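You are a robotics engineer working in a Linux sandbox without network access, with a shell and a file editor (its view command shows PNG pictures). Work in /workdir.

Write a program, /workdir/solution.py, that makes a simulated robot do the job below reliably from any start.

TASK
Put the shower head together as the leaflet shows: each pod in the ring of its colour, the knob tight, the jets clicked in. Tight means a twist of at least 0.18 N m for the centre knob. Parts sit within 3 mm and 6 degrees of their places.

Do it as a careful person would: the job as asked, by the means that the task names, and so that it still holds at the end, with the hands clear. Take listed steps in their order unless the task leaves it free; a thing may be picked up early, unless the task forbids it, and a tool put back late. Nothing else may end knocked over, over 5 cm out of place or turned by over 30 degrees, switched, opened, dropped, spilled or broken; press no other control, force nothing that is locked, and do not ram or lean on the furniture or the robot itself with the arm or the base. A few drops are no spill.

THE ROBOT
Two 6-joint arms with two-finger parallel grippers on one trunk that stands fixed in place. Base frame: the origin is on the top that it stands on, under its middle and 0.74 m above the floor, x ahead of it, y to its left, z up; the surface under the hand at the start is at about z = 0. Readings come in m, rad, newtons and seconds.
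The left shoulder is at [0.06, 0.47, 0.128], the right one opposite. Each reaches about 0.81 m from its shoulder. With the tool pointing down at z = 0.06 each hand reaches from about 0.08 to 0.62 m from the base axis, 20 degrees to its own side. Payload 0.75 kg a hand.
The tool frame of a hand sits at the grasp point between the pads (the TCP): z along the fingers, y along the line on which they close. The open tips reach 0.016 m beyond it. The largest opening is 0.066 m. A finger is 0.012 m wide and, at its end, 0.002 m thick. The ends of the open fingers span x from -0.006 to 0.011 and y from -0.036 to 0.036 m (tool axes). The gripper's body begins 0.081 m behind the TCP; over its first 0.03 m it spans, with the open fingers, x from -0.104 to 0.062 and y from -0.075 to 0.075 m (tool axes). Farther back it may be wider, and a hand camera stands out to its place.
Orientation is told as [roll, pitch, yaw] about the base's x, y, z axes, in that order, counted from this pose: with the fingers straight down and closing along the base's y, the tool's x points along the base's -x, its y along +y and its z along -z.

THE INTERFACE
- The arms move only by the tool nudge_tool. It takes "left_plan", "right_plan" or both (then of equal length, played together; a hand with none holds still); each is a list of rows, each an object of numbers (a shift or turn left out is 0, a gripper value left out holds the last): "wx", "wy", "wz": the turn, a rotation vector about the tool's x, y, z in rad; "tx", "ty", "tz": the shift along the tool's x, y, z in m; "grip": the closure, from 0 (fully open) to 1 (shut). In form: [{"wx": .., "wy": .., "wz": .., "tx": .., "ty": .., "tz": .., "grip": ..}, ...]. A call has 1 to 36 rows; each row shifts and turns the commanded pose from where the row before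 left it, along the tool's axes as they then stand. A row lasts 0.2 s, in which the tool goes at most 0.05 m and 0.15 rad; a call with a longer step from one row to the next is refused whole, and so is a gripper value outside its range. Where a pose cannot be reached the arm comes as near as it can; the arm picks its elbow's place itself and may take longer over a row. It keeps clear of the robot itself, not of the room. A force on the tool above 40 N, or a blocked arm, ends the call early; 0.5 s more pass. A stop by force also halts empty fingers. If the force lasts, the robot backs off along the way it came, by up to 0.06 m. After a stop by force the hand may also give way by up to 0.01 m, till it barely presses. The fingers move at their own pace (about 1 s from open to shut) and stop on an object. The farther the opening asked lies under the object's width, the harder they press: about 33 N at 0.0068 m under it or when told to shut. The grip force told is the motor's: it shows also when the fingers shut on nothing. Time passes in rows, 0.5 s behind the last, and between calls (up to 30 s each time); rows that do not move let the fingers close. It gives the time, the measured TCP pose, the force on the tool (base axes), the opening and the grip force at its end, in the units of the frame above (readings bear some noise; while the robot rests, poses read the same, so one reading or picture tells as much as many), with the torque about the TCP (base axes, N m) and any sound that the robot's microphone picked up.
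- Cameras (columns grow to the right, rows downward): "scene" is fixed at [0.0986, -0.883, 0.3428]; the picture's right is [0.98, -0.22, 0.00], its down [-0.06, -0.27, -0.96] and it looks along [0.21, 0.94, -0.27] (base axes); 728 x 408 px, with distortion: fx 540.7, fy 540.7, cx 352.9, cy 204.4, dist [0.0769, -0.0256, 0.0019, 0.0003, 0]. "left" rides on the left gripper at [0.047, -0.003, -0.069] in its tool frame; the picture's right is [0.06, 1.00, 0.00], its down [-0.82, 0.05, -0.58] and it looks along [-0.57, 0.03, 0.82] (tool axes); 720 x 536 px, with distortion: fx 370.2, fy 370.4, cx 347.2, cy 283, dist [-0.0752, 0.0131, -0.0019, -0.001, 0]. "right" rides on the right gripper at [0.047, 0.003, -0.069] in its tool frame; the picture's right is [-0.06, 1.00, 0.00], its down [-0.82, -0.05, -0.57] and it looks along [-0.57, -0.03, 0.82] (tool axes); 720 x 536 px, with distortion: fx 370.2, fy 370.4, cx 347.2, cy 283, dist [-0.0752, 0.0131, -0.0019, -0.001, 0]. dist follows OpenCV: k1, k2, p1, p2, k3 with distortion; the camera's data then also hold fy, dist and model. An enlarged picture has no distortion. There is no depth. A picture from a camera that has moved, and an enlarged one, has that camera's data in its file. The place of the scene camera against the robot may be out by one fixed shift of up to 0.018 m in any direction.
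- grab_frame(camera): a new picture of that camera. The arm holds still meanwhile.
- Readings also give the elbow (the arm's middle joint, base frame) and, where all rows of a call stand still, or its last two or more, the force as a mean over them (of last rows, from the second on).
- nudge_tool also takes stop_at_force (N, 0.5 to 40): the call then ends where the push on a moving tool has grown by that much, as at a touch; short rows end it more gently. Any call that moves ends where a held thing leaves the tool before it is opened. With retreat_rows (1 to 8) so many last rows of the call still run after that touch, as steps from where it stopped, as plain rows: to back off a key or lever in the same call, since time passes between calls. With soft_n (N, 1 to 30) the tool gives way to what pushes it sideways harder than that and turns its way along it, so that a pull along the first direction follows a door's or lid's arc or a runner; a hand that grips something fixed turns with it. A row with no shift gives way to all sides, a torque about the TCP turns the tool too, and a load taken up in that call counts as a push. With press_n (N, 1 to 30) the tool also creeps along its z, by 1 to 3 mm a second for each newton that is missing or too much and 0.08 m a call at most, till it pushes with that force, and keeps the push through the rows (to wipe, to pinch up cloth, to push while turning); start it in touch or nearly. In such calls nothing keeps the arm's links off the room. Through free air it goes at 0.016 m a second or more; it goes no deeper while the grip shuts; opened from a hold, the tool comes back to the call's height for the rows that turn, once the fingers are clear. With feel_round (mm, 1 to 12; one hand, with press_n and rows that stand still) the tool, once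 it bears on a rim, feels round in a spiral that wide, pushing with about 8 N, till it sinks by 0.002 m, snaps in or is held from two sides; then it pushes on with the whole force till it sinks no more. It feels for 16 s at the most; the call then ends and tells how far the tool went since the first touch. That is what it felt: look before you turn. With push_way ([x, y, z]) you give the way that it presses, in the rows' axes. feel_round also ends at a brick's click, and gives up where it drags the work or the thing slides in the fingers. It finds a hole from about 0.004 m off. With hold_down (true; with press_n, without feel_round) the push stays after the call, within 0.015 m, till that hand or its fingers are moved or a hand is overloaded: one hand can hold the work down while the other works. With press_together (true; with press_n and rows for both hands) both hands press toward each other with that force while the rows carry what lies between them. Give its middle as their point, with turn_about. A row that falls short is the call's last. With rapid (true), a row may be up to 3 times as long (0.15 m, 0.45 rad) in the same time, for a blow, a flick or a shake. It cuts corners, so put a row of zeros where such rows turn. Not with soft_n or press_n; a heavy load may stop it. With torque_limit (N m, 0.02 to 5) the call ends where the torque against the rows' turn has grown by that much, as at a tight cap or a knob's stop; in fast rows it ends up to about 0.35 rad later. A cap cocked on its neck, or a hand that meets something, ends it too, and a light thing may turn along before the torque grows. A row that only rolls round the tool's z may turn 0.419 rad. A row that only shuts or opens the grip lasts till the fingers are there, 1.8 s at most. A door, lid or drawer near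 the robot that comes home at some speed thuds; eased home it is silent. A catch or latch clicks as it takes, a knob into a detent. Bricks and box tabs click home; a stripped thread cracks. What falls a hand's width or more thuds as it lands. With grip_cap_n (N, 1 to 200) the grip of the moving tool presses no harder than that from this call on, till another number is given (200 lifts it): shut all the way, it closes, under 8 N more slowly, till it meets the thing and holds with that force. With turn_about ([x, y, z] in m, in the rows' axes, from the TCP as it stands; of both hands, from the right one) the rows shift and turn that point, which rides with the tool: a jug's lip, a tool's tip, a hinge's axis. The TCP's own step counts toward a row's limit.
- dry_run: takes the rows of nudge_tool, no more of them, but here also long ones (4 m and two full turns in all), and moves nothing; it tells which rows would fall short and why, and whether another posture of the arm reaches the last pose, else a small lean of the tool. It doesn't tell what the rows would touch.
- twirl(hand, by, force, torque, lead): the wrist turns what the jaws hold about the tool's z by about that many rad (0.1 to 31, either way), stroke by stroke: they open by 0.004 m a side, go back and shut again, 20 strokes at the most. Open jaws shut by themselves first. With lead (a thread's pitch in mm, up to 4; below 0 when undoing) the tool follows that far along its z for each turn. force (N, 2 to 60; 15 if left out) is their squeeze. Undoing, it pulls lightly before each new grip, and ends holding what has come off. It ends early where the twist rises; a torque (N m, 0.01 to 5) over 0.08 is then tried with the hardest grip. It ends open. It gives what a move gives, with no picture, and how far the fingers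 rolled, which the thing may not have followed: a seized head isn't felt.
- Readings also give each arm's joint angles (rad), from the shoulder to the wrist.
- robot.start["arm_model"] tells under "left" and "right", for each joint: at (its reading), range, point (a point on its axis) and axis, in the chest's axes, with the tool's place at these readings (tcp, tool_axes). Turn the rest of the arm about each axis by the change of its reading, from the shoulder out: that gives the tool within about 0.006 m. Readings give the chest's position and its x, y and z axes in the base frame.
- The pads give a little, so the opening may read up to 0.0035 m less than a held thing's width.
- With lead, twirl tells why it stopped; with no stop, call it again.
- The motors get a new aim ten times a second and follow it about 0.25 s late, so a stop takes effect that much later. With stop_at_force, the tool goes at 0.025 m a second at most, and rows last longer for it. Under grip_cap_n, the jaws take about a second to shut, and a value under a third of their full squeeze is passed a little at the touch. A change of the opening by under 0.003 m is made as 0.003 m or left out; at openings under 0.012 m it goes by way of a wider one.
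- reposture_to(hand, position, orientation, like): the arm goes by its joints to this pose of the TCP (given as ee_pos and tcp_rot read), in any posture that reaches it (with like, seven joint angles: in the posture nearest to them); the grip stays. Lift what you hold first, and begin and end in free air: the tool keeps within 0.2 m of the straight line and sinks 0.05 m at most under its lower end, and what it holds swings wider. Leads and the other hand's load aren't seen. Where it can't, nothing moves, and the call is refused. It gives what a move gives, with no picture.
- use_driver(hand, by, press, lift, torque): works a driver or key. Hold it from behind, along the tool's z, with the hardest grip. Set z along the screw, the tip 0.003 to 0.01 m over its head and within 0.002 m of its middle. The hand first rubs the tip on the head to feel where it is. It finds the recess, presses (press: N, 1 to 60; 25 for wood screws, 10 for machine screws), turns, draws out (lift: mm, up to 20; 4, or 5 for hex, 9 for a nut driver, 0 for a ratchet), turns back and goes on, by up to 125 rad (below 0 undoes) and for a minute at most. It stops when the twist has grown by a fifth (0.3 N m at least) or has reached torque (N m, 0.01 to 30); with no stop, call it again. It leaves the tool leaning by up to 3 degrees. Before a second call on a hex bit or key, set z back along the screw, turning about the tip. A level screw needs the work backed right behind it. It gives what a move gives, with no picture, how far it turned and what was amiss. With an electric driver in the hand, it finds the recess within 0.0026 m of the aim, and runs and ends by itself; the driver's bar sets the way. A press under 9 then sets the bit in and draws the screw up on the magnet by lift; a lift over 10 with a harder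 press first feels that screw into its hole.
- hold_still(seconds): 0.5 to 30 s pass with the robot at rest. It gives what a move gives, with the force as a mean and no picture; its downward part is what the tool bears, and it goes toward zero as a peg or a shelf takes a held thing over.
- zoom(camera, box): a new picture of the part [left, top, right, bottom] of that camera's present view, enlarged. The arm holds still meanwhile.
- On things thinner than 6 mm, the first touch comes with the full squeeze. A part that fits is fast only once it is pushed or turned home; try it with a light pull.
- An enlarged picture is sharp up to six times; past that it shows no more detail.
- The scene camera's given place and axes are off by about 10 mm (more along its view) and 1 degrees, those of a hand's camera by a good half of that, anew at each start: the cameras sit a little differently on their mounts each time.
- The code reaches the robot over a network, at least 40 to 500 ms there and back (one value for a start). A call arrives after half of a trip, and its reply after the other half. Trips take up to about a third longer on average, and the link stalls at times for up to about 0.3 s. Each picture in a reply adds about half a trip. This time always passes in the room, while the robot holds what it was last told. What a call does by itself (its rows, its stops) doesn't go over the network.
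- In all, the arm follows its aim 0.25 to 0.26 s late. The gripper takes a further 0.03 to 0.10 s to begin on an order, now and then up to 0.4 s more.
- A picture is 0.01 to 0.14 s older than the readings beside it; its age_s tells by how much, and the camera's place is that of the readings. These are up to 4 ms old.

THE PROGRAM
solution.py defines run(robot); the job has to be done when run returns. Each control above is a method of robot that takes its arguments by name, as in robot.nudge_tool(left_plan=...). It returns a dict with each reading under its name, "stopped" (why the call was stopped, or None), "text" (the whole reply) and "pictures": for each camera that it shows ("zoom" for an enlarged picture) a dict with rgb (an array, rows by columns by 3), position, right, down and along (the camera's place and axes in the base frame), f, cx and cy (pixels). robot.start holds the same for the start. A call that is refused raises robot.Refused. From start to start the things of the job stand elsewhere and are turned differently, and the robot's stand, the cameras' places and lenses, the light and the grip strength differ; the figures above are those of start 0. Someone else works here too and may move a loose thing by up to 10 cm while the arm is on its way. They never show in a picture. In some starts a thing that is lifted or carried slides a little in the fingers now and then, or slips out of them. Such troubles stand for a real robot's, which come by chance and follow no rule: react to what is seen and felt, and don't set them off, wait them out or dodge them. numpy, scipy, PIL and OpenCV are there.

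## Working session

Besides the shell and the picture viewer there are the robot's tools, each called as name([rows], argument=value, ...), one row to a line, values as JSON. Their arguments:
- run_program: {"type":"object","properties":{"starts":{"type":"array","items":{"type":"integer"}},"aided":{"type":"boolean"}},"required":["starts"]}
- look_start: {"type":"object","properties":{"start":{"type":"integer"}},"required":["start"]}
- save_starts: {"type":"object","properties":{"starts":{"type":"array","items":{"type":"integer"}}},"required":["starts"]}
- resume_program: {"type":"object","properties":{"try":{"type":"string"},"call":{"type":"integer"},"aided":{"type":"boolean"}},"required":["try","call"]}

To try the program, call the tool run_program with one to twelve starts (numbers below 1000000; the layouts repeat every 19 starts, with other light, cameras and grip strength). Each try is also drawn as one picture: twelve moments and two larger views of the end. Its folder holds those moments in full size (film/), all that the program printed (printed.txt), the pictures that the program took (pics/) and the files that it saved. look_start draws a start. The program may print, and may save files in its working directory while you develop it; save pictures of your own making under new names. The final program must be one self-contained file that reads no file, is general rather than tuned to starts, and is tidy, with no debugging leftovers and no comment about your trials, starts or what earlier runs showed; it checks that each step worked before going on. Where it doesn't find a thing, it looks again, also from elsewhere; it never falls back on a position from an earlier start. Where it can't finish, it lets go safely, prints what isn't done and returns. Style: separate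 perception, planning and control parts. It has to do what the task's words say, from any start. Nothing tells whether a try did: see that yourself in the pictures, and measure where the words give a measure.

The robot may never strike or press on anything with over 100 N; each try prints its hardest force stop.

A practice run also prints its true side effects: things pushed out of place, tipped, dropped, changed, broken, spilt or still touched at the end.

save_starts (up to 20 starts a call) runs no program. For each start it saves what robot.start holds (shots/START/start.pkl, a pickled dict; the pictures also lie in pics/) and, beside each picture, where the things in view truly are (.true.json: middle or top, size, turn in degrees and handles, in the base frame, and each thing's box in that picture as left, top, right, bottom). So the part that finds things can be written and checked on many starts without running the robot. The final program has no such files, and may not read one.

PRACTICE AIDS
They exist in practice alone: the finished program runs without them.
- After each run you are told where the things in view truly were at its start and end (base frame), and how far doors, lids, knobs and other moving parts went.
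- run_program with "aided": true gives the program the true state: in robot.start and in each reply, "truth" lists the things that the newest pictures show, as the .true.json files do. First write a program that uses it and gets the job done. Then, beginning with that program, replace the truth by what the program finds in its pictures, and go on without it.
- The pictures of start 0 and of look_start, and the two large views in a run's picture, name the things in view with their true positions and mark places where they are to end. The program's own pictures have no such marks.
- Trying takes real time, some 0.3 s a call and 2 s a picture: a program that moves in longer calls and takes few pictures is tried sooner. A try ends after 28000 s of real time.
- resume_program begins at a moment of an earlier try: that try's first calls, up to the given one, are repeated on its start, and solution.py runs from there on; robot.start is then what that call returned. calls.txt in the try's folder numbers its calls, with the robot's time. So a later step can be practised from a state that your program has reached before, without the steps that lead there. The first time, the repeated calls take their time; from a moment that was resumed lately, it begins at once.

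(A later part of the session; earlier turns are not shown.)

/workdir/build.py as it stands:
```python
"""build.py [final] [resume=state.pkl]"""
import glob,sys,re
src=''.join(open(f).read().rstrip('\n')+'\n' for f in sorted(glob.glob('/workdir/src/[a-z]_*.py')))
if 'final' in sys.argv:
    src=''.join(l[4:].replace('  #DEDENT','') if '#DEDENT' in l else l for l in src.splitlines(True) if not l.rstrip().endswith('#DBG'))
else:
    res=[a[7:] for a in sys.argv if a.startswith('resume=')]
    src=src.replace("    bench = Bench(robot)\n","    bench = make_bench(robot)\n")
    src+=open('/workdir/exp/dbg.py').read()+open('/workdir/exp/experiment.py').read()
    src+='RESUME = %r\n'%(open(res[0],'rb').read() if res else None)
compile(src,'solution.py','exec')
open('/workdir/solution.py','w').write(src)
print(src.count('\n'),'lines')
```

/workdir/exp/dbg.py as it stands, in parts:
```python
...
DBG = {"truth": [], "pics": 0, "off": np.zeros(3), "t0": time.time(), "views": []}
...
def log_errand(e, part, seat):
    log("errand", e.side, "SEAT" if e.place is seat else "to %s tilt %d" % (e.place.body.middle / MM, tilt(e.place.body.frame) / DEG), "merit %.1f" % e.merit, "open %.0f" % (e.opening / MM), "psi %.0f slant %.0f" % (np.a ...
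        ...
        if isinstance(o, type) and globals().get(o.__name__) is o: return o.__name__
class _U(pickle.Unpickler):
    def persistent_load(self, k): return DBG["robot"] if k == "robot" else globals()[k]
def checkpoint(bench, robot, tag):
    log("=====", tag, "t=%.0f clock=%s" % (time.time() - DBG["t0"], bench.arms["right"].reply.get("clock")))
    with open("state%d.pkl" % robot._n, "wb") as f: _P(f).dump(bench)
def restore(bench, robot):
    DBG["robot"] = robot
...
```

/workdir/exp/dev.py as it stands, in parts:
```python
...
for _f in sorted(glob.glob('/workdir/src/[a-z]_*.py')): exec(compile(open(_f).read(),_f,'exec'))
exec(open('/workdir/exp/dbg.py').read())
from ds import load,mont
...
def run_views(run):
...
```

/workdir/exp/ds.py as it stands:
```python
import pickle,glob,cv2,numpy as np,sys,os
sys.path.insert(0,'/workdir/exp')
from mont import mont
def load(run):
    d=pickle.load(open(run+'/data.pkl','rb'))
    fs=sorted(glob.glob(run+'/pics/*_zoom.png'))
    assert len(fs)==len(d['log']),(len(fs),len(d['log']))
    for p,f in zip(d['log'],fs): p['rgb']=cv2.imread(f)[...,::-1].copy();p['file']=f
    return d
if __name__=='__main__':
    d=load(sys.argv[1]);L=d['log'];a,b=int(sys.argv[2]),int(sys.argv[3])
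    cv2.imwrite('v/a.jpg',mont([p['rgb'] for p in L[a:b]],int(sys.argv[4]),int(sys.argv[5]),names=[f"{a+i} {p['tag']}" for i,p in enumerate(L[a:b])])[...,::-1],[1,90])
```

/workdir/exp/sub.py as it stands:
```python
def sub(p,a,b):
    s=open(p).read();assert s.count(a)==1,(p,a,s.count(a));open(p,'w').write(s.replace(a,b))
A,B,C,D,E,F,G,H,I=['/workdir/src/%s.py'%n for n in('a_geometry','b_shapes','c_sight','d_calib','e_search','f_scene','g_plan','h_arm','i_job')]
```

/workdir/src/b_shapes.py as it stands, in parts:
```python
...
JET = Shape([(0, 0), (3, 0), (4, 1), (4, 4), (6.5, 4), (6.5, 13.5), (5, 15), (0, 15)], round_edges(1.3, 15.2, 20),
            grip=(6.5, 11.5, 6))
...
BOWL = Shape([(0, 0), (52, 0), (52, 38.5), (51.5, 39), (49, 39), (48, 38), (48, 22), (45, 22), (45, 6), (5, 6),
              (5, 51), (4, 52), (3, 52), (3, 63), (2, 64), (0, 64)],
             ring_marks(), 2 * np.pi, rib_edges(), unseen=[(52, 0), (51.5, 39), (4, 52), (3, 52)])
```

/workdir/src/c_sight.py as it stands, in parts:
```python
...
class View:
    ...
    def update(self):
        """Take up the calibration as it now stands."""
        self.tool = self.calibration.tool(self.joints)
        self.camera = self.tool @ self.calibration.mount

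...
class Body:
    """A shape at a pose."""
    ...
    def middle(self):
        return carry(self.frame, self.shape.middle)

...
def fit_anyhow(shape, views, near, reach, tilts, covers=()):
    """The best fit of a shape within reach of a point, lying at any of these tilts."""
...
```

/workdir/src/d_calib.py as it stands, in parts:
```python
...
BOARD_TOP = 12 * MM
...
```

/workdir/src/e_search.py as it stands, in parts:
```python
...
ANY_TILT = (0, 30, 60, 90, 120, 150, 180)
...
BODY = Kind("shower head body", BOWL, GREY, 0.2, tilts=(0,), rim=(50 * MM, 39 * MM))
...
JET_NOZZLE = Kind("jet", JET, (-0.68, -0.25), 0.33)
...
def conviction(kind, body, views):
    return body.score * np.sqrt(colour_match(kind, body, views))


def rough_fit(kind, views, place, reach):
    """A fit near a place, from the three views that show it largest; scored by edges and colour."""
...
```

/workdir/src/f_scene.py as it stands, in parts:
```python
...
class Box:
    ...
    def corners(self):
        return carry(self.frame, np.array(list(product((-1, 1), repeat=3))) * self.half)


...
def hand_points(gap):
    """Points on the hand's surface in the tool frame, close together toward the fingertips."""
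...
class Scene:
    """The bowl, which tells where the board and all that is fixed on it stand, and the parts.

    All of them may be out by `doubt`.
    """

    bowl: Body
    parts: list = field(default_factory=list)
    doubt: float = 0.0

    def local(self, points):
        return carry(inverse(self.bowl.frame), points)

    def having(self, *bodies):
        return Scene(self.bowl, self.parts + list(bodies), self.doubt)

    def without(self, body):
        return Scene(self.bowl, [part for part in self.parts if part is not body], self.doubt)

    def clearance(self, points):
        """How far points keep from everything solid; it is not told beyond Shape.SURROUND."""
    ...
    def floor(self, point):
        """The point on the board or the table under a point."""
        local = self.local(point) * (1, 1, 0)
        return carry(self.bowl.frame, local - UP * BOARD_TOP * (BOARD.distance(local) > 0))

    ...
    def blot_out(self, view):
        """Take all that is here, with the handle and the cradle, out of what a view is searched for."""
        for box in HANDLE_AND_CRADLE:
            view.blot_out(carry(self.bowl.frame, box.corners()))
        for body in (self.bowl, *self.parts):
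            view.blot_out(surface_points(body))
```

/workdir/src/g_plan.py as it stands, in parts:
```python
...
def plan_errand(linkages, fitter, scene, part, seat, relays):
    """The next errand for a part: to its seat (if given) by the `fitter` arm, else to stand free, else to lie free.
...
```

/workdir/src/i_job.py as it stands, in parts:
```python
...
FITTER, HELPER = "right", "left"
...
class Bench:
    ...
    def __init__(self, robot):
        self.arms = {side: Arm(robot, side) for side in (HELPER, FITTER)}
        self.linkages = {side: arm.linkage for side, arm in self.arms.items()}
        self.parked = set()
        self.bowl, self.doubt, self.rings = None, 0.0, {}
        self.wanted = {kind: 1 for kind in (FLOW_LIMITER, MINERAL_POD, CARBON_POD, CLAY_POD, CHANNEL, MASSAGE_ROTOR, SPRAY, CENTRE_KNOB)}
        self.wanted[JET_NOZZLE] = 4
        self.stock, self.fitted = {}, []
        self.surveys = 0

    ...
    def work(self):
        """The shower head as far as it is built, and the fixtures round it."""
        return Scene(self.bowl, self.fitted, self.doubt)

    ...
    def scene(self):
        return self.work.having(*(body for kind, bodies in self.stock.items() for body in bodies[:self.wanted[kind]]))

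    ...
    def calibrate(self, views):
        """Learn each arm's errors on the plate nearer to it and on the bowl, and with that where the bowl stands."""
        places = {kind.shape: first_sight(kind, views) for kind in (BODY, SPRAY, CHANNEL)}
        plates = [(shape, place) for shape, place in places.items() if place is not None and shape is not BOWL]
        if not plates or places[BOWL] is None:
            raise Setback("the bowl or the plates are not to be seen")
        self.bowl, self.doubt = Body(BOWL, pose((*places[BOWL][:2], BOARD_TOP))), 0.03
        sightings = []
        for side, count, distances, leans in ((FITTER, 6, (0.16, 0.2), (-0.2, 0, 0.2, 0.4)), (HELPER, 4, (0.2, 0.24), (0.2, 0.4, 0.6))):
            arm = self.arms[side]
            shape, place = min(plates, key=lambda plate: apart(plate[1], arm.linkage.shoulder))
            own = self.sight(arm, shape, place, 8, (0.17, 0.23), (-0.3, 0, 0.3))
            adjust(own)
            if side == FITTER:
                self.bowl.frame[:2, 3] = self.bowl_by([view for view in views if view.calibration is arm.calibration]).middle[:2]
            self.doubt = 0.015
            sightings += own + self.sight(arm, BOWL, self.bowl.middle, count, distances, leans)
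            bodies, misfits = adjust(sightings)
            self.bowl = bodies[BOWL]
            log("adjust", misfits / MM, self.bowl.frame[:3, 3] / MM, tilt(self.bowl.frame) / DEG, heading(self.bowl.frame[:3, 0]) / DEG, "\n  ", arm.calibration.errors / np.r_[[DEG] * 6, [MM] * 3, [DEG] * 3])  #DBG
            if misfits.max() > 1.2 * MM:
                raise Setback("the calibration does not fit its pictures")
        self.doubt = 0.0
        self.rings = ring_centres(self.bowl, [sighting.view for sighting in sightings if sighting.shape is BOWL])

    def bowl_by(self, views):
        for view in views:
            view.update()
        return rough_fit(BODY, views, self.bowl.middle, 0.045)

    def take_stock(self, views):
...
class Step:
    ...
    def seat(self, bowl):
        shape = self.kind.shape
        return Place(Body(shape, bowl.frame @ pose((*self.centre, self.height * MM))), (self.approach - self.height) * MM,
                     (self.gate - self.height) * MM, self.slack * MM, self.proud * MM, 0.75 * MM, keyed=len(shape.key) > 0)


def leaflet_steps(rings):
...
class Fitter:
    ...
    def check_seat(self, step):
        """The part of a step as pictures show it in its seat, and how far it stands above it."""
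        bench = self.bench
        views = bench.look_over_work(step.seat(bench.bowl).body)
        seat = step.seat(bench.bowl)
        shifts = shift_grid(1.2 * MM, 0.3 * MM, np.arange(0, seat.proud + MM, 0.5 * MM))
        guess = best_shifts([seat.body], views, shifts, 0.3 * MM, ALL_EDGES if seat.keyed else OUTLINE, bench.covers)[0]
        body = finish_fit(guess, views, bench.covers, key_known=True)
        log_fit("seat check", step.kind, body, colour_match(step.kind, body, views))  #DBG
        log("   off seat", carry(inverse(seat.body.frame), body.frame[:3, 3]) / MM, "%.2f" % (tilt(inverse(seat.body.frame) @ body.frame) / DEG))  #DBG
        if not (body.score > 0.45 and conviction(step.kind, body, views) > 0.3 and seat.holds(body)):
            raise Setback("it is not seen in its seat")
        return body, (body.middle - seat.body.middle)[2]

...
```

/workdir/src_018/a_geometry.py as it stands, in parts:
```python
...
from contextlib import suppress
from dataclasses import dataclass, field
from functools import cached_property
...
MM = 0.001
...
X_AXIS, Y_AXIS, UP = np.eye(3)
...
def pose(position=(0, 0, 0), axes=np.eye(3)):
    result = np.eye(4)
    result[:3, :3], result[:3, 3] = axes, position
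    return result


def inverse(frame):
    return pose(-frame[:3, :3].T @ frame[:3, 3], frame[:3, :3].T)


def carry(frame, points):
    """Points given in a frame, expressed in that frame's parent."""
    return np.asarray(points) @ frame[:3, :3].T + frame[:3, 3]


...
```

```bash
cd /workdir && python - <<'X'
exec(open('exp/sub.py').read())
sub(F,'''    """The bowl, which tells where the board and all that is fixed on it stand, and the parts.

    All of them may be out by `doubt`.
    """

    bowl: Body
''','''    """The board with all that is fixed on it, the bowl, and the parts.  All of them may be out by `doubt`.

    The board's frame is the one that the bowl had before it was touched.
    """

    board: np.ndarray
    bowl: Body
''')
sub(F,'carry(inverse(self.bowl.frame), points)','carry(inverse(self.board), points)')
sub(F,'Scene(self.bowl, self.parts + list(bodies), self.doubt)','replace(self, parts=self.parts + list(bodies))')
sub(F,'Scene(self.bowl, [part for part in self.parts if part is not body], self.doubt)','replace(self, parts=[part for part in self.parts if part is not body])')
sub(F,'carry(self.bowl.frame, local - UP','carry(self.board, local - UP')
sub(F,'carry(self.bowl.frame, box.corners())','carry(self.board, box.corners())')
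sub(A,'import dataclass, field','import dataclass, field, replace')
sub(I,'''        self.bowl, self.doubt, self.rings = None, 0.0, {}''','''        self.board, self.bowl, self.doubt, self.rings = None, None, 0.0, {}''')
sub(I,'Scene(self.bowl, self.fitted, self.doubt)','Scene(self.board, self.bowl, self.fitted, self.doubt)')
sub(I,'''        self.bowl, self.doubt = Body(BOWL, pose((*places[BOWL][:2], BOARD_TOP))), 0.03
''','''        self.assume_bowl(pose((*places[BOWL][:2], BOARD_TOP)), 0.03)
''')
sub(I,'''                self.bowl.frame[:2, 3] = self.bowl_by([view for view in views if view.calibration is arm.calibration]).middle[:2]
            self.doubt = 0.015
''','''                self.refind_bowl([view for view in views if view.calibration is arm.calibration])
''')
sub(I,'''            self.bowl = bodies[BOWL]
''','''            self.assume_bowl(bodies[BOWL].frame, 0.015)
''')
sub(I,'''    def bowl_by(self, views):
        for view in views:
            view.update()
        return rough_fit(BODY, views, self.bowl.middle, 0.045)
''','''    def assume_bowl(self, frame, doubt):
        self.board, self.bowl, self.doubt = frame, Body(BOWL, frame), doubt

    def refind_bowl(self, views):
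        for view in views:
            view.update()
        self.assume_bowl(pose((*rough_fit(BODY, views, self.bowl.middle, 0.045).middle[:2], BOARD_TOP)), 0.015)
''')
sub(I,'body.score > 0.45 and conviction(step.kind','body.score > 0.38 and conviction(step.kind')
sub('exp/dbg.py','''class _U(pickle.Unpickler):
''','''class _U(pickle.Unpickler):
    def load(self):
        b = super().load()
        if not hasattr(b, "board"): b.board = b.bowl.frame.copy()
        return b
''')
X
cat > exp/u12.py <<'E'
exec(open('/workdir/exp/dev.py').read())
class R: _n=0
DBG['robot']=R()
run='runs/018_start18';g=run_views(run)
b0=_U(open(run+'/state97.pkl','rb')).load()
b=_U(open(run+'/state721.pkl','rb')).load();b.board=b0.board
part=fit_anyhow(JET,[g(222),g(223)],np.array([.2647,-.4588,.006]),.01,ANY_TILT)
print(part.middle,b.work.local(part.middle))
b.stock[JET_NOZZLE][0]=part
step=leaflet_steps(b.rings)[len(b.fitted)];seat=step.seat(b.bowl)
t0=time.process_time()
e=plan_errand(b.linkages,FITTER,b.scene.without(part),part,seat,0);log_errand(e,part,seat)
print(carry(inverse(e.grasp),part.middle)/MM,e.grasp[:3,:3],b.scene.without(part).clearance(carry(e.grasp,hand_points(e.opening)))/MM,time.process_time()-t0)
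E
python exp/u12.py
```

```text
[ 0.26 -0.46  0.01] [-0.15 -0.34 -0.  ]
[0 p0] errand right SEAT merit -5.2 open 27 psi 0 slant 2 t=3
[ 5.2  0.  17.5] [[ 0.06  1.   -0.01]
 [ 1.   -0.06  0.04]
 [ 0.04 -0.01 -1.  ]] 1.4776355319266805 1.7625754089999999
```

```bash
cd /workdir && python build.py && (nohup sh -c 'for i in $(seq 1 150); do echo "$(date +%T) $(free -m | awk "/Mem/{print \$3}") $(ps -eo rss,comm | grep -c python)"; sleep 30; done' > /tmp/mem.log 2>&1 &)
```

```text
2296 lines
```

run_program(starts=[23,25,26,29,31,33,35,36], aided=true)

```text
start 23: the program ran to its end; ended at 1746 s after 669 calls; force stops 0; side effects: none; picture: runs/019_start23/film.png
truly, at the start (base frame, m): clay bead pod middle [0.193, 0.195, 0.008], turned 27.0 degrees; mineral bead pod middle [0.192, 0.119, 0.008], turned 72.0 degrees; carbon bead pod middle [0.246, 0.259, 0.02], turned 95.0 degrees; flow limiter middle [0.313, 0.106, 0.02], turned 176.0 degrees; channel plate middle [0.342, 0.25, 0.02], turned -33.0 degrees; massage rotor middle [0.374, 0.067, 0.018], turned -113.0 degrees; spray plate middle [0.365, -0.228, 0.019], turned -156.0 degrees; jet nozzle middle [0.483, 0.032, 0.02], turned 93.0 degrees; jet nozzle middle [0.241, -0.16, 0.02], turned -123.0 degrees; jet nozzle middle [0.233, -0.227, 0.02], turned 0.0 degrees; jet nozzle middle [0.307, -0.319, 0.02], turned 107.0 degrees; centre knob middle [0.479, -0.333, 0.021], turned -62.0 degrees; shower head body middle [0.354, -0.07, 0.044], turned -90.0 degrees; shower head parts board middle [0.36, -0.07, 0.015], turned -90.0 degrees; shower head leaflet middle [0.631, -0.079, 0.133], turned -89.0 degrees; small yellow t-shirt middle [0.295, 0.417, 0.03], its own corners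 (two of the hem, then the upper outer ends) [[0.241, 0.401, 0.001], [0.254, 0.463, 0.001], [0.277, 0.512, 0.001], [0.34, 0.399, 0.001]], the middle of its top edge [0.283, 0.468, 0.033], 21% lying open
truly, at the end (base frame, m): clay bead pod middle [0.415, -0.099, 0.026], turned 42.0 degrees; mineral bead pod middle [0.444, -0.07, 0.026], turned -3.0 degrees; carbon bead pod middle [0.415, -0.041, 0.026], turned 86.0 degrees; flow limiter middle [0.387, -0.07, 0.026], turned -108.0 degrees; channel plate middle [0.415, -0.07, 0.042], turned -90.0 degrees; massage rotor middle [0.415, -0.07, 0.044], turned -121.0 degrees; spray plate middle [0.416, -0.07, 0.058], turned -90.0 degrees; jet nozzle middle [0.44, -0.094, 0.059], turned 172.0 degrees; jet nozzle middle [0.392, -0.094, 0.059], turned -124.0 degrees; jet nozzle middle [0.391, -0.046, 0.059], turned 45.0 degrees; jet nozzle middle [0.439, -0.046, 0.059], turned 108.0 degrees; centre knob middle [0.415, -0.07, 0.073], turned 160.0 degrees; small yellow t-shirt middle [0.295, 0.417, 0.03], its own corners (two of the hem, then the upper outer ends) [[0.241, 0.401, 0.001], [0.254, 0.463, 0.001], [0.277, 0.512, 0.001], [0.34, 0.399, 0.001]], the middle of its top edge [0.283, 0.468, 0.033], 21% lying open; hand towel middle [0.116, -0.659, 0.433], its own corners [[-0.005, -0.662, 0.305], [0.234, -0.669, 0.307], [0.232, -0.646, 0.315], [-0.002, -0.651, 0.316]], 6% lying open; shower head body middle [0.354, -0.07, 0.044], turned -90.0 degrees; shower head parts board middle [0.36, -0.07, 0.015], turned -90.0 degrees
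83 clock=1584.3
[622 p156] inspect right jet score 0.89 col 0.80 [482.42  31.93  17.58] tilt 0.5 | truth off [-0.58 -0.07 -2.42] tilt 0 bear 0.2
[622 p156] errand right SEAT merit -9.8 open 27 psi 20 slant 20 t=2092
[624 p157]   hover 0.68 0.90 [-0.2 -0.4  0. ] [ 0.2  -0.05 -0.3 ]
[626 p157]     line_up [ 0.69  0.86 -2.98] yaw -0.31 elbow 0.40
[627 p157]   closed in [-0.12  0.04  1.08] [1.3, 2.2, 1.0]
[628 p157]   gap 11.6 13.0 32.6 [-0.42 -0.26  1.08]
[633 p158]   in hand 0.89 [ 1.6   0.   17.74] -> [ 1.68  0.19 18.04] axis [ 19.34   0.   -53.93] -> [ 20.52  -1.86 -53.46]
[635 p158]     line_up [ 1.43  1.07 -0.43] yaw 0.22 elbow 0.94
[636 p158]     line_up [1.33 0.53 0.47] yaw 0.12 elbow 0.94
[637 p158]     line_up [ 1.4   0.57 -1.24] yaw 0.43 elbow 0.93
[638 p158]     line_up [-0.11 -0.25 -2.23] yaw 0.33 elbow 0.95
[639 p159]   in hand 0.91 [ 1.68  0.19 18.04] -> [ 1.51 -0.44 18.12] axis [ 20.52  -1.86 -53.46] -> [ 21.41   3.1  -53.06]
[641 p160]   in hand 0.91 [ 1.51 -0.44 18.12] -> [ 1.5  -0.44 18.13] axis [ 21.41   3.1  -53.06] -> [ 21.4    3.12 -53.06]
[643 p160]     line_up [2.   0.02 0.93] yaw 0.13 elbow 1.05
[644 p160]     line_up [ 0.78  1.05 -1.08] yaw 0.37 elbow 1.05
[645 p160]     line_up [ 0.27 -0.16  0.55] yaw 0.21 elbow 1.06
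[646 p161]   in hand 0.91 [ 1.5  -0.44 18.13] -> [ 1.5  -0.43 18.13] axis [ 21.4    3.12 -53.06] -> [ 21.39   3.1  -53.06]
[647 p161]    sunk [ 0.34 -0.02  2.06] [0.0, -3.1, 7.5]
[648 p161]    pushed [ 0.   -0.3   0.76] [3.9, 2.6, 8.4]
[655 p163]    bowl 0.92 [ 0.41  0.33 -0.48  0.01  0.    0.11] 0.87 [ 0.48  0.33 -0.08 -0.    0.    0.07] heading 0.59
[655 p163] seat check jet score 0.69 col 0.61 [439.99 -93.43  57.83] tilt 0.7 | truth off [-0.01 -0.43 -2.17] tilt 0 
[655 p163]    off seat [0.15 0.42 1.29] 0.42
[655 p163] ===== fasten t=2208 clock=1703.5
[658 p163]     line_up [1.51 0.58 0.81] yaw -0.16 elbow 0.75
[659 p163]     line_up [-0.69  0.42 -1.88] yaw -0.06 elbow 0.78
[661 p163]    press 6 [-0.42 -0.52  1.12] [1.0, 1.0, 12.5] slant 0
[662 p163]    press 10 [-0.29 -0.64  1.04] [2.4, 2.6, 17.3] slant 0
[663 p163]   >> ['heard: snap']
[663 p163]    press 14 [-0.42 -0.57  0.14] [0.4, -0.1, 18.4] slant 0
[669 p165]    bowl 0.93 [-0.27 -0.26  0.14 -0.01 -0.   -0.11] 0.88 [-0.27 -0.23  0.45  0.01  0.   -0.05] heading 0.51
[669 p165] seat check jet score 0.71 col 0.65 [439.46 -94.02  57.02] tilt 0.6 | truth off [-0.54 -0.02 -1.98] tilt 0 
[669 p165]    off seat [-0.06  0.12  0.18] 0.41
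The shower head is put together.

start 25: the program ran to its end; ended at 2324 s after 769 calls; force stops 0; side effects: none; picture: runs/019_start25/film.png
truly, at the start (base frame, m): clay bead pod middle [0.174, 0.204, 0.008], turned 120.0 degrees; mineral bead pod middle [0.2, 0.224, 0.008], turned 167.0 degrees; carbon bead pod middle [0.228, 0.075, 0.02], turned 21.0 degrees; flow limiter middle [0.277, 0.102, 0.02], turned -138.0 degrees; channel plate middle [0.358, 0.19, 0.02], turned -11.0 degrees; massage rotor middle [0.474, 0.055, 0.018], turned -166.0 degrees; spray plate middle [0.428, -0.197, 0.019], turned -80.0 degrees; jet nozzle middle [0.47, -0.287, 0.02], turned -106.0 degrees; jet nozzle middle [0.266, -0.377, 0.02], turned -60.0 degrees; jet nozzle middle [0.243, -0.232, 0.02], turned -158.0 degrees; jet nozzle middle [0.422, -0.381, 0.02], turned -88.0 degrees; centre knob middle [0.47, -0.367, 0.021], turned 70.0 degrees; shower head body middle [0.354, -0.07, 0.044], turned -90.0 degrees; shower head parts board middle [0.36, -0.07, 0.015], turned -90.0 degrees; shower head leaflet middle [0.634, -0.027, 0.133], turned -91.0 degrees; small yellow t-shirt middle [0.295, 0.417, 0.03], its own corners (two of the hem, then the upper outer ends) [[0.241, 0.401, 0.001], [0.254, 0.463, 0.001], [0.277, 0.512, 0.001], [0.34, 0.399, 0.001]], the middle of its top edge [0.283, 0.468, 0.033], 21% lying open
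truly, at the end (base frame, m): flow limiter middle [0.387, -0.069, 0.026], turned -33.0 degrees; channel plate middle [0.416, -0.07, 0.042], turned -89.0 degrees; massage rotor middle [0.416, -0.07, 0.044], turned -128.0 degrees; spray plate middle [0.416, -0.069, 0.058], turned -89.0 degrees; jet nozzle middle [0.392, -0.094, 0.059], turned 164.0 degrees; jet nozzle middle [0.439, -0.045, 0.059], turned -60.0 degrees; jet nozzle middle [0.391, -0.046, 0.059], turned -88.0 degrees; jet nozzle middle [0.44, -0.093, 0.059], turned -133.0 degrees; centre knob middle [0.416, -0.069, 0.073], turned -39.0 degrees; small yellow t-shirt middle [0.295, 0.417, 0.03], its own corners (two of the hem, then the upper outer ends) [[0.241, 0.401, 0.001], [0.254, 0.463, 0.001], [0.277, 0.512, 0.001], [0.34, 0.399, 0.001]], the middle of its top edge [0.283, 0.468, 0.033], 21% lying open; hand towel middle [0.116, -0.659, 0.433], its own corners [[-0.005, -0.662, 0.305], [0.234, -0.669, 0.307], [0.232, -0.646, 0.315], [-0.002, -0.651, 0.316]], 6% lying open; shower head body middle [0.355, -0.069, 0.044], turned -90.0 degrees; shower head parts board middle [0.36, -0.07, 0.015], turned -90.0 degrees
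s 10 [0.98 0.41 0.95] [0.1, 0.4, 17.4] slant 0
[720 p185]   >> ['heard: snap']
[720 p185]    press 14 [ 1.08  0.41 -0.35] [1.4, 2.4, 21.2] slant 0
[726 p187]    bowl 0.94 [ 0.03 -0.11  0.1   0.   -0.   -0.04] 0.90 [-0.3   0.11  0.22 -0.    0.   -0.05] heading 0.96
[726 p187] seat check jet score 0.79 col 0.90 [391.19 -94.22  59.88] tilt 1.3 | truth off [-0.81 -0.22  0.88] tilt 0 
[726 p187]    off seat [0.33 0.15 0.1 ] 1.28
[726 p187] ===== jet t=2739 clock=2179.0
[730 p189] inspect right jet score 0.90 col 0.90 [ 422.35 -381.13   21.02] tilt 0.1 | truth off [ 0.35 -0.13  1.02] tilt 0 bear -0.4
[730 p189] errand right SEAT merit -0.5 open 27 psi 0 slant 0 t=2752
[732 p190]   hover 0.66 0.86 [-0.2  0.2  0. ] [-0.02  0.05  0.16]
[734 p190]     line_up [ 1.68  0.1  -0.61] yaw 0.18 elbow 1.71
[735 p190]     line_up [1.64 0.37 1.4 ] yaw 0.17 elbow 1.71
[736 p190]     line_up [ 0.49 -0.48 -0.23] yaw 0.19 elbow 1.72
[738 p190]   closed in [ 0.29 -0.26  1.24] [0.5, 0.4, 1.2]
[739 p190]   gap 11.7 13.0 32.1 [ 0.09 -0.06  1.04]
[742 p191]   in hand 0.88 [ 3.22  0.   16.53] -> [ 2.84 -0.06 16.54] axis [ -0.31  -0.   -57.29] -> [ -0.35  -0.67 -57.29]
[744 p191]     line_up [-0.21  0.18 -1.41] yaw 0.09 elbow 0.79
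[745 p192]   in hand 0.89 [ 2.84 -0.06 16.54] -> [ 2.93 -0.06 16.44] axis [ -0.35  -0.67 -57.29] -> [ -0.49  -0.67 -57.29]
[746 p192]    sunk [0.97 1.48 3.78] [-1.7, -1.2, 5.6]
[747 p192]    pushed [0.97 1.38 3.68] [-0.9, 0.4, 11.3]
[748 p192]    rocked [-0.3  -0.35  2.79] [0.4, 0.4, 4.3]
[749 p192]    rocked [ 0.22 -0.15  1.01] [0.6, 0.9, 12.4]
[756 p194]    bowl 0.93 [-0.07 -0.16 -0.02 -0.    0.    0.05] 0.91 [-0.04 -0.11 -0.05 -0.    0.    0.08] heading 1.02
[756 p194] seat check jet score 0.74 col 0.70 [439.17 -93.39  61.26] tilt 0.3 | truth off [-0.83 -0.39  1.26] tilt 0 
[756 p194]    off seat [0.07 0.19 1.43] 0.33
[756 p194] ===== fasten t=2885 clock=2276.9
[759 p194]     line_up [1.16 0.75 1.21] yaw 0.16 elbow 0.77
[760 p194]     line_up [ 0.86 -0.38  0.24] yaw 0.12 elbow 0.78
[762 p194]    press 6 [ 0.77 -0.66  0.53] [1.8, 1.9, 14.9] slant 0
[763 p194]   >> ['heard: snap']
[763 p194]    press 10 [ 0.79 -0.8  -0.39] [2.7, 2.3, 16.9] slant 0
[769 p196]    bowl 0.94 [ 0.13  0.14 -0.09 -0.    0.    0.12] 0.88 [ 0.32  0.21 -0.05 -0.   -0.    0.17] heading 1.17
[769 p196] seat check jet score 0.73 col 0.82 [439.32 -93.32  59.99] tilt 0.2 | truth off [-0.68 -0.32  0.99] tilt 0 
[769 p196]    off seat [-0.06  0.06  0.23] 0.30
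The shower head is put together.

start 26: the program ran to its end; ended at 2364 s after 818 calls; force stops 0; side effects: none; picture: runs/019_start26/film.png
truly, at the start (base frame, m): clay bead pod middle [0.189, 0.162, 0.008], turned -167.0 degrees; mineral bead pod middle [0.248, 0.242, 0.02], turned -99.0 degrees; carbon bead pod middle [0.236, 0.198, 0.02], turned -117.0 degrees; flow limiter middle [0.377, 0.028, 0.02], turned 0.0 degrees; channel plate middle [0.34, 0.214, 0.02], turned -90.0 degrees; massage rotor middle [0.482, 0.052, 0.018], turned 177.0 degrees; spray plate middle [0.356, -0.281, 0.019], turned 129.0 degrees; jet nozzle middle [0.321, 0.118, 0.02], turned -119.0 degrees; jet nozzle middle [0.257, -0.173, 0.02], turned 60.0 degrees; jet nozzle middle [0.212, -0.407, 0.008], turned -93.0 degrees; jet nozzle middle [0.455, -0.38, 0.02], turned -119.0 degrees; centre knob middle [0.403, -0.391, 0.021], turned -96.0 degrees; shower head body middle [0.354, -0.07, 0.044], turned -90.0 degrees; shower head parts board middle [0.36, -0.07, 0.015], turned -90.0 degrees; shower head leaflet middle [0.63, -0.05, 0.133], turned -89.0 degrees; small yellow t-shirt middle [0.295, 0.417, 0.03], its own corners (two of the hem, then the upper outer ends) [[0.241, 0.401, 0.001], [0.254, 0.463, 0.001], [0.277, 0.512, 0.001], [0.34, 0.399, 0.001]], the middle of its top edge [0.283, 0.468, 0.033], 21% lying open
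truly, at the end (base frame, m): mineral bead pod middle [0.444, -0.068, 0.026], turned 165.0 degrees; carbon bead pod middle [0.415, -0.04, 0.026], turned -99.0 degrees; flow limiter middle [0.387, -0.069, 0.026], turned 114.0 degrees; channel plate middle [0.415, -0.069, 0.042], turned -90.0 degrees; massage rotor middle [0.416, -0.068, 0.044], turned -138.0 degrees; spray plate middle [0.415, -0.069, 0.058], turned -90.0 degrees; jet nozzle middle [0.391, -0.093, 0.059], turned -134.0 degrees; jet nozzle middle [0.391, -0.045, 0.059], turned 97.0 degrees; jet nozzle middle [0.439, -0.093, 0.059], turned 5.0 degrees; jet nozzle middle [0.439, -0.045, 0.059], turned -128.0 degrees; centre knob middle [0.415, -0.069, 0.073], turned -81.0 degrees; small yellow t-shirt middle [0.295, 0.417, 0.03], its own corners (two of the hem, then the upper outer ends) [[0.241, 0.401, 0.001], [0.254, 0.463, 0.001], [0.277, 0.512, 0.001], [0.34, 0.399, 0.001]], the middle of its top edge [0.283, 0.468, 0.033], 21% lying open; hand towel middle [0.116, -0.659, 0.433], its own corners [[-0.005, -0.662, 0.305], [0.234, -0.669, 0.307], [0.232, -0.646, 0.315], [-0.002, -0.651, 0.316]], 6% lying open; shower head body middle [0.354, -0.069, 0.044], turned -90.0 degrees; shower head parts board middle [0.36, -0.07, 0.015], turned -90.0 degrees
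 ] [1.8, 3.2, 16.7] slant 0
[768 p192]   >> ['heard: snap']
[768 p192]    press 10 [0.41 0.36 0.21] [3.4, 2.8, 17.1] slant 0
[774 p194]    bowl 0.90 [-0.66  0.05 -0.19  0.    0.    0.02] 0.87 [-0.24  0.12  0.4   0.    0.    0.17] heading -1.18
[774 p194] seat check jet score 0.75 col 0.85 [385.83 -95.46  57.82] tilt 0.8 | truth off [-5.17 -2.46 -1.18] tilt 0 
[774 p194]    off seat [0.22 0.24 0.05] 1.08
[774 p194] ===== jet t=3008 clock=2227.4
[778 p196] inspect right jet score 0.82 col 0.36 [ 202.04 -407.44    7.72] tilt 0.3 | truth off [-9.96 -0.44 -0.28] tilt 0 bear 0.6
[778 p196] errand right SEAT merit -2.6 open 27 psi 10 slant 10 t=3020
[780 p197]   hover 0.59 0.92 [0.  0.6 0. ] [-0.04  0.1  -0.73]
[782 p197]     line_up [ 0.68  0.33 -0.27] yaw -0.38 elbow 2.39
[784 p197]   closed in [1.72 0.71 0.53] [0.6, 0.4, 1.1]
[785 p197]   gap 11.5 13.0 33.3 [1.41 1.24 0.03]
[788 p198]   in hand 0.86 [ 3.88  0.   17.43] -> [ 3.89 -0.06 18.2 ] axis [  9.83  -0.   -56.45] -> [  8.96  -0.01 -56.59]
[790 p198]     line_up [1.77 1.25 1.86] yaw -0.29 elbow 0.80
[792 p198]     line_up [-0.71  1.02 -1.86] yaw -0.09 elbow 0.81
[793 p198]     line_up [ 1.07 -0.25  0.37] yaw -0.37 elbow 0.81
[794 p198]     line_up [-1.12 -0.82 -0.64] yaw 0.01 elbow 0.82
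[795 p198]     line_up [-0.87  0.22  0.59] yaw 0.06 elbow 0.82
[796 p199]   in hand 0.86 [ 3.89 -0.06 18.2 ] -> [ 3.89 -0.06 18.21] axis [  8.96  -0.01 -56.59] -> [  8.94   0.06 -56.59]
[797 p199]    sunk [0.18 0.26 1.3 ] [0.2, 0.8, 1.6]
[798 p199]    pushed [0.04 0.15 0.82] [1.0, 0.9, 11.5]
[805 p201]    bowl 0.90 [-0.02 -0.2   0.25  0.    0.    0.04] 0.83 [ 0.25  0.25  0.2  -0.   -0.    0.2 ] heading -1.06
[805 p201] seat check jet score 0.75 col 0.87 [433.75 -96.39  59.18] tilt 0.4 | truth off [-5.25 -3.39 -0.82] tilt 0 
[805 p201]    off seat [-0.23  0.11  1.29] 0.11
[805 p201] ===== fasten t=3134 clock=2324.9
[808 p201]     line_up [ 0.1   0.56 -0.27] yaw -0.15 elbow 0.82
[810 p201]    press 6 [-0.06  0.16  0.6 ] [-0.5, 0.0, 13.0] slant 0
[811 p201]    press 10 [-0.2  -0.25  0.43] [-3.1, -2.4, 15.4] slant 0
[812 p201]   >> ['heard: snap']
[812 p201]    press 14 [-0.21  0.28 -0.35] [0.3, 1.4, 19.7] slant 0
[818 p203]    bowl 0.90 [ 0.27 -0.   -0.11 -0.   -0.   -0.06] 0.87 [ 0.07  0.16 -0.02 -0.   -0.    0.06] heading -1.07
[818 p203] seat check jet score 0.68 col 0.80 [434.1  -96.35  58.  ] tilt 0.4 | truth off [-4.9  -3.35 -1.  ] tilt 0 
[818 p203]    off seat [-0.04  0.15  0.18] 0.55
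The shower head is put together.

start 29: the program ran to its end; ended at 1968 s after 721 calls; force stops 0; side effects: none; picture: runs/019_start29/film.png
truly, at the start (base frame, m): clay bead pod middle [0.177, 0.214, 0.008], turned -104.0 degrees; mineral bead pod middle [0.234, 0.059, 0.02], turned 106.0 degrees; carbon bead pod middle [0.231, 0.222, 0.02], turned 149.0 degrees; flow limiter middle [0.347, 0.137, 0.02], turned -102.0 degrees; channel plate middle [0.476, 0.222, 0.02], turned 116.0 degrees; massage rotor middle [0.385, 0.048, 0.018], turned -99.0 degrees; spray plate middle [0.366, -0.21, 0.019], turned -69.0 degrees; jet nozzle middle [0.33, 0.026, 0.02], turned 105.0 degrees; jet nozzle middle [0.266, -0.147, 0.02], turned -103.0 degrees; jet nozzle middle [0.195, -0.198, 0.008], turned 148.0 degrees; jet nozzle middle [0.449, -0.443, 0.006], turned -1.0 degrees; centre knob middle [0.44, -0.335, 0.021], turned 57.0 degrees; shower head body middle [0.354, -0.07, 0.044], turned -90.0 degrees; shower head parts board middle [0.36, -0.07, 0.015], turned -90.0 degrees; shower head leaflet middle [0.62, -0.07, 0.133], turned -90.0 degrees; small yellow t-shirt middle [0.295, 0.417, 0.03], its own corners (two of the hem, then the upper outer ends) [[0.241, 0.401, 0.001], [0.254, 0.463, 0.001], [0.277, 0.512, 0.001], [0.34, 0.399, 0.001]], the middle of its top edge [0.283, 0.468, 0.033], 21% lying open
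truly, at the end (base frame, m): flow limiter middle [0.386, -0.069, 0.026], turned 16.0 degrees; channel plate middle [0.415, -0.069, 0.042], turned -91.0 degrees; massage rotor middle [0.415, -0.07, 0.044], turned -98.0 degrees; spray plate middle [0.416, -0.069, 0.058], turned -90.0 degrees; jet nozzle middle [0.391, -0.045, 0.059], turned 143.0 degrees; jet nozzle middle [0.439, -0.045, 0.059], turned -109.0 degrees; jet nozzle middle [0.392, -0.093, 0.059], turned 147.0 degrees; jet nozzle middle [0.44, -0.093, 0.059], turned 80.0 degrees; centre knob middle [0.416, -0.069, 0.073], turned 37.0 degrees; small yellow t-shirt middle [0.295, 0.417, 0.03], its own corners (two of the hem, then the upper outer ends) [[0.241, 0.401, 0.001], [0.254, 0.463, 0.001], [0.277, 0.512, 0.001], [0.34, 0.399, 0.001]], the middle of its top edge [0.283, 0.468, 0.033], 21% lying open; hand towel middle [0.116, -0.659, 0.433], its own corners [[-0.005, -0.662, 0.305], [0.234, -0.669, 0.307], [0.232, -0.646, 0.315], [-0.002, -0.651, 0.316]], 6% lying open; shower head body middle [0.354, -0.069, 0.044], turned -90.0 degrees; shower head parts board middle [0.36, -0.07, 0.015], turned -90.0 degrees
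4]     line_up [ 0.41 -0.29 -0.81] yaw -0.38 elbow 1.57
[668 p174]   closed in [ 0.14 -0.3   0.37] [-0.3, 0.3, 0.3]
[669 p174]   gap 11.7 13.0 25.6 [ 0.47 -0.98  0.16]
[672 p175]   in hand 0.84 [ 1.34  0.   15.09] -> [ 1.98 -0.04 14.46] axis [ 44.09  -0.   -36.59] -> [ 43.63   0.19 -37.14]
[674 p175]     line_up [ 0.82 -0.62 -0.6 ] yaw 0.36 elbow 1.69
[675 p176]   in hand 0.77 [ 1.98 -0.04 14.46] -> [ 1.99 -0.03 14.45] axis [ 43.63   0.19 -37.14] -> [ 43.64   0.14 -37.13]
[676 p176]    sunk [ 0.72 -0.22  0.98] [-1.1, -2.9, 7.9]
[677 p176]    pushed [ 0.72 -0.13  0.99] [-0.8, -0.5, 7.3]
[684 p178] inspect right jet score 0.89 col 0.97 [ 380.62 -314.9    19.84] tilt 0.3 | truth off [ 1.62  0.1  -0.16] tilt 0 bear 0.9
[684 p178] errand right SEAT merit -0.5 open 27 psi 0 slant 0 t=2352
[686 p179]   hover 0.65 0.90 [-0.2 -0.6  0. ] [-0.08  0.24  0.04]
[688 p179]     line_up [ 0.63  0.79 -1.  ] yaw -0.10 elbow 1.79
[690 p179]   closed in [1.81 0.94 1.11] [0.4, 0.4, -0.2]
[691 p179]   gap 11.7 13.0 26.3 [1.51 0.34 0.81]
[694 p180]   in hand 0.89 [ 4.96  0.   16.31] -> [ 4.7  -0.02 16.35] axis [ -0.06  -0.   -57.3 ] -> [ -0.01   0.02 -57.3 ]
[696 p180]     line_up [1.63 1.39 1.45] yaw 0.10 elbow 0.78
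[697 p180]     line_up [0.18 0.2  0.55] yaw 0.20 elbow 0.79
[698 p181]   in hand 0.87 [ 4.7  -0.02 16.35] -> [ 4.73 -0.01 16.29] axis [ -0.01   0.02 -57.3 ] -> [ -0.09  -0.03 -57.3 ]
[699 p181]    sunk [0.24 0.1  1.75] [1.4, 1.6, 6.6]
[700 p181]    pushed [0.29 0.11 1.54] [1.5, 0.5, 13.2]
[707 p183]    bowl 0.89 [-0.25 -0.09 -0.13  0.    0.   -0.05] 0.89 [ 0.01 -0.22  0.06 -0.    0.01  0.04] heading 0.02
[707 p183] seat check jet score 0.77 col 0.84 [442.28 -93.13  60.85] tilt 0.6 | truth off [ 2.28 -0.13  0.85] tilt 0 
[707 p183]    off seat [0.21 0.2  1.49] 0.42
[707 p183] ===== fasten t=2436 clock=1923.1
[710 p183]     line_up [1.15 0.89 1.07] yaw -0.12 elbow 0.76
[711 p183]     line_up [0.66 0.64 0.96] yaw 0.22 elbow 0.77
[713 p183]    press 6 [ 0.14 -0.18  1.36] [-1.5, -1.0, 10.7] slant 1
[714 p183]    press 10 [-0.16 -0.08  1.16] [2.5, 1.9, 19.1] slant 1
[715 p183]   >> ['heard: snap']
[715 p183]    press 14 [0.17 0.04 0.05] [3.7, 3.8, 25.7] slant 1
[721 p185]    bowl 0.95 [ 0.06  0.22  0.03 -0.    0.01  0.01] 0.89 [ 0.12  0.09 -0.23 -0.    0.01  0.  ] heading 0.03
[721 p185] seat check jet score 0.75 col 0.82 [442.15 -93.14  59.55] tilt 0.6 | truth off [ 2.15 -0.14  0.55] tilt 0 
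[721 p185]    off seat [-0.    0.03  0.3 ] 0.26
The shower head is put together.

start 31: the program ran to its end; ended at 1812 s after 691 calls; force stops 0; side effects: none; picture: runs/019_start31/film.png
truly, at the start (base frame, m): clay bead pod middle [0.197, 0.093, 0.008], turned -53.0 degrees; mineral bead pod middle [0.18, 0.157, 0.008], turned 12.0 degrees; carbon bead pod middle [0.199, 0.195, 0.008], turned 89.0 degrees; flow limiter middle [0.283, -0.154, 0.02], turned -37.0 degrees; channel plate middle [0.434, 0.221, 0.02], turned 149.0 degrees; massage rotor middle [0.343, 0.085, 0.018], turned 47.0 degrees; spray plate middle [0.379, -0.251, 0.019], turned -179.0 degrees; jet nozzle middle [0.314, 0.004, 0.02], turned 168.0 degrees; jet nozzle middle [0.275, -0.255, 0.022], turned -90.0 degrees; jet nozzle middle [0.275, -0.3, 0.022], turned -90.0 degrees; jet nozzle middle [0.315, -0.41, 0.008], turned 165.0 degrees; centre knob middle [0.307, -0.343, 0.021], turned 22.0 degrees; shower head body middle [0.354, -0.07, 0.044], turned -90.0 degrees; shower head parts board middle [0.36, -0.07, 0.015], turned -90.0 degrees; shower head leaflet middle [0.625, -0.089, 0.133], turned -87.0 degrees; hand towel middle [0.116, -0.659, 0.433], its own corners [[-0.005, -0.662, 0.305], [0.234, -0.669, 0.307], [0.232, -0.646, 0.315], [-0.002, -0.651, 0.316]], 6% lying open
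truly, at the end (base frame, m): clay bead pod middle [0.416, -0.098, 0.026], turned -150.0 degrees; carbon bead pod middle [0.416, -0.04, 0.026], turned 89.0 degrees; flow limiter middle [0.387, -0.069, 0.026], turned -90.0 degrees; channel plate middle [0.416, -0.069, 0.042], turned -90.0 degrees; massage rotor middle [0.416, -0.069, 0.044], turned 41.0 degrees; spray plate middle [0.416, -0.07, 0.058], turned -90.0 degrees; jet nozzle middle [0.44, -0.046, 0.059], turned -176.0 degrees; jet nozzle middle [0.392, -0.046, 0.059], turned -45.0 degrees; jet nozzle middle [0.392, -0.094, 0.059], turned -90.0 degrees; jet nozzle middle [0.44, -0.094, 0.059], turned -180.0 degrees; centre knob middle [0.416, -0.07, 0.073], turned 27.0 degrees; small yellow t-shirt middle [0.295, 0.417, 0.03], its own corners (two of the hem, then the upper outer ends) [[0.241, 0.401, 0.001], [0.254, 0.463, 0.001], [0.277, 0.512, 0.001], [0.34, 0.399, 0.001]], the middle of its top edge [0.283, 0.468, 0.033], 21% lying open; hand towel middle [0.116, -0.659, 0.433], its own corners [[-0.005, -0.662, 0.305], [0.234, -0.669, 0.307], [0.232, -0.646, 0.315], [-0.002, -0.651, 0.316]], 6% lying open; shower head body middle [0.354, -0.07, 0.044], turned -90.0 degrees; shower head parts board middle [0.36, -0.07, 0.015], turned -90.0 degrees
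7  1.23 1.16] [0.7, 0.8, 16.5] slant 0
[642 p170]   >> ['heard: snap']
[642 p170]    press 14 [0.69 1.03 0.26] [-0.1, 0.9, 19.0] slant 0
[648 p172]    bowl 0.94 [-0.12  0.02  0.01 -0.    0.   -0.01] 0.90 [-0.3  -0.06  0.25 -0.    0.    0.02] heading -0.37
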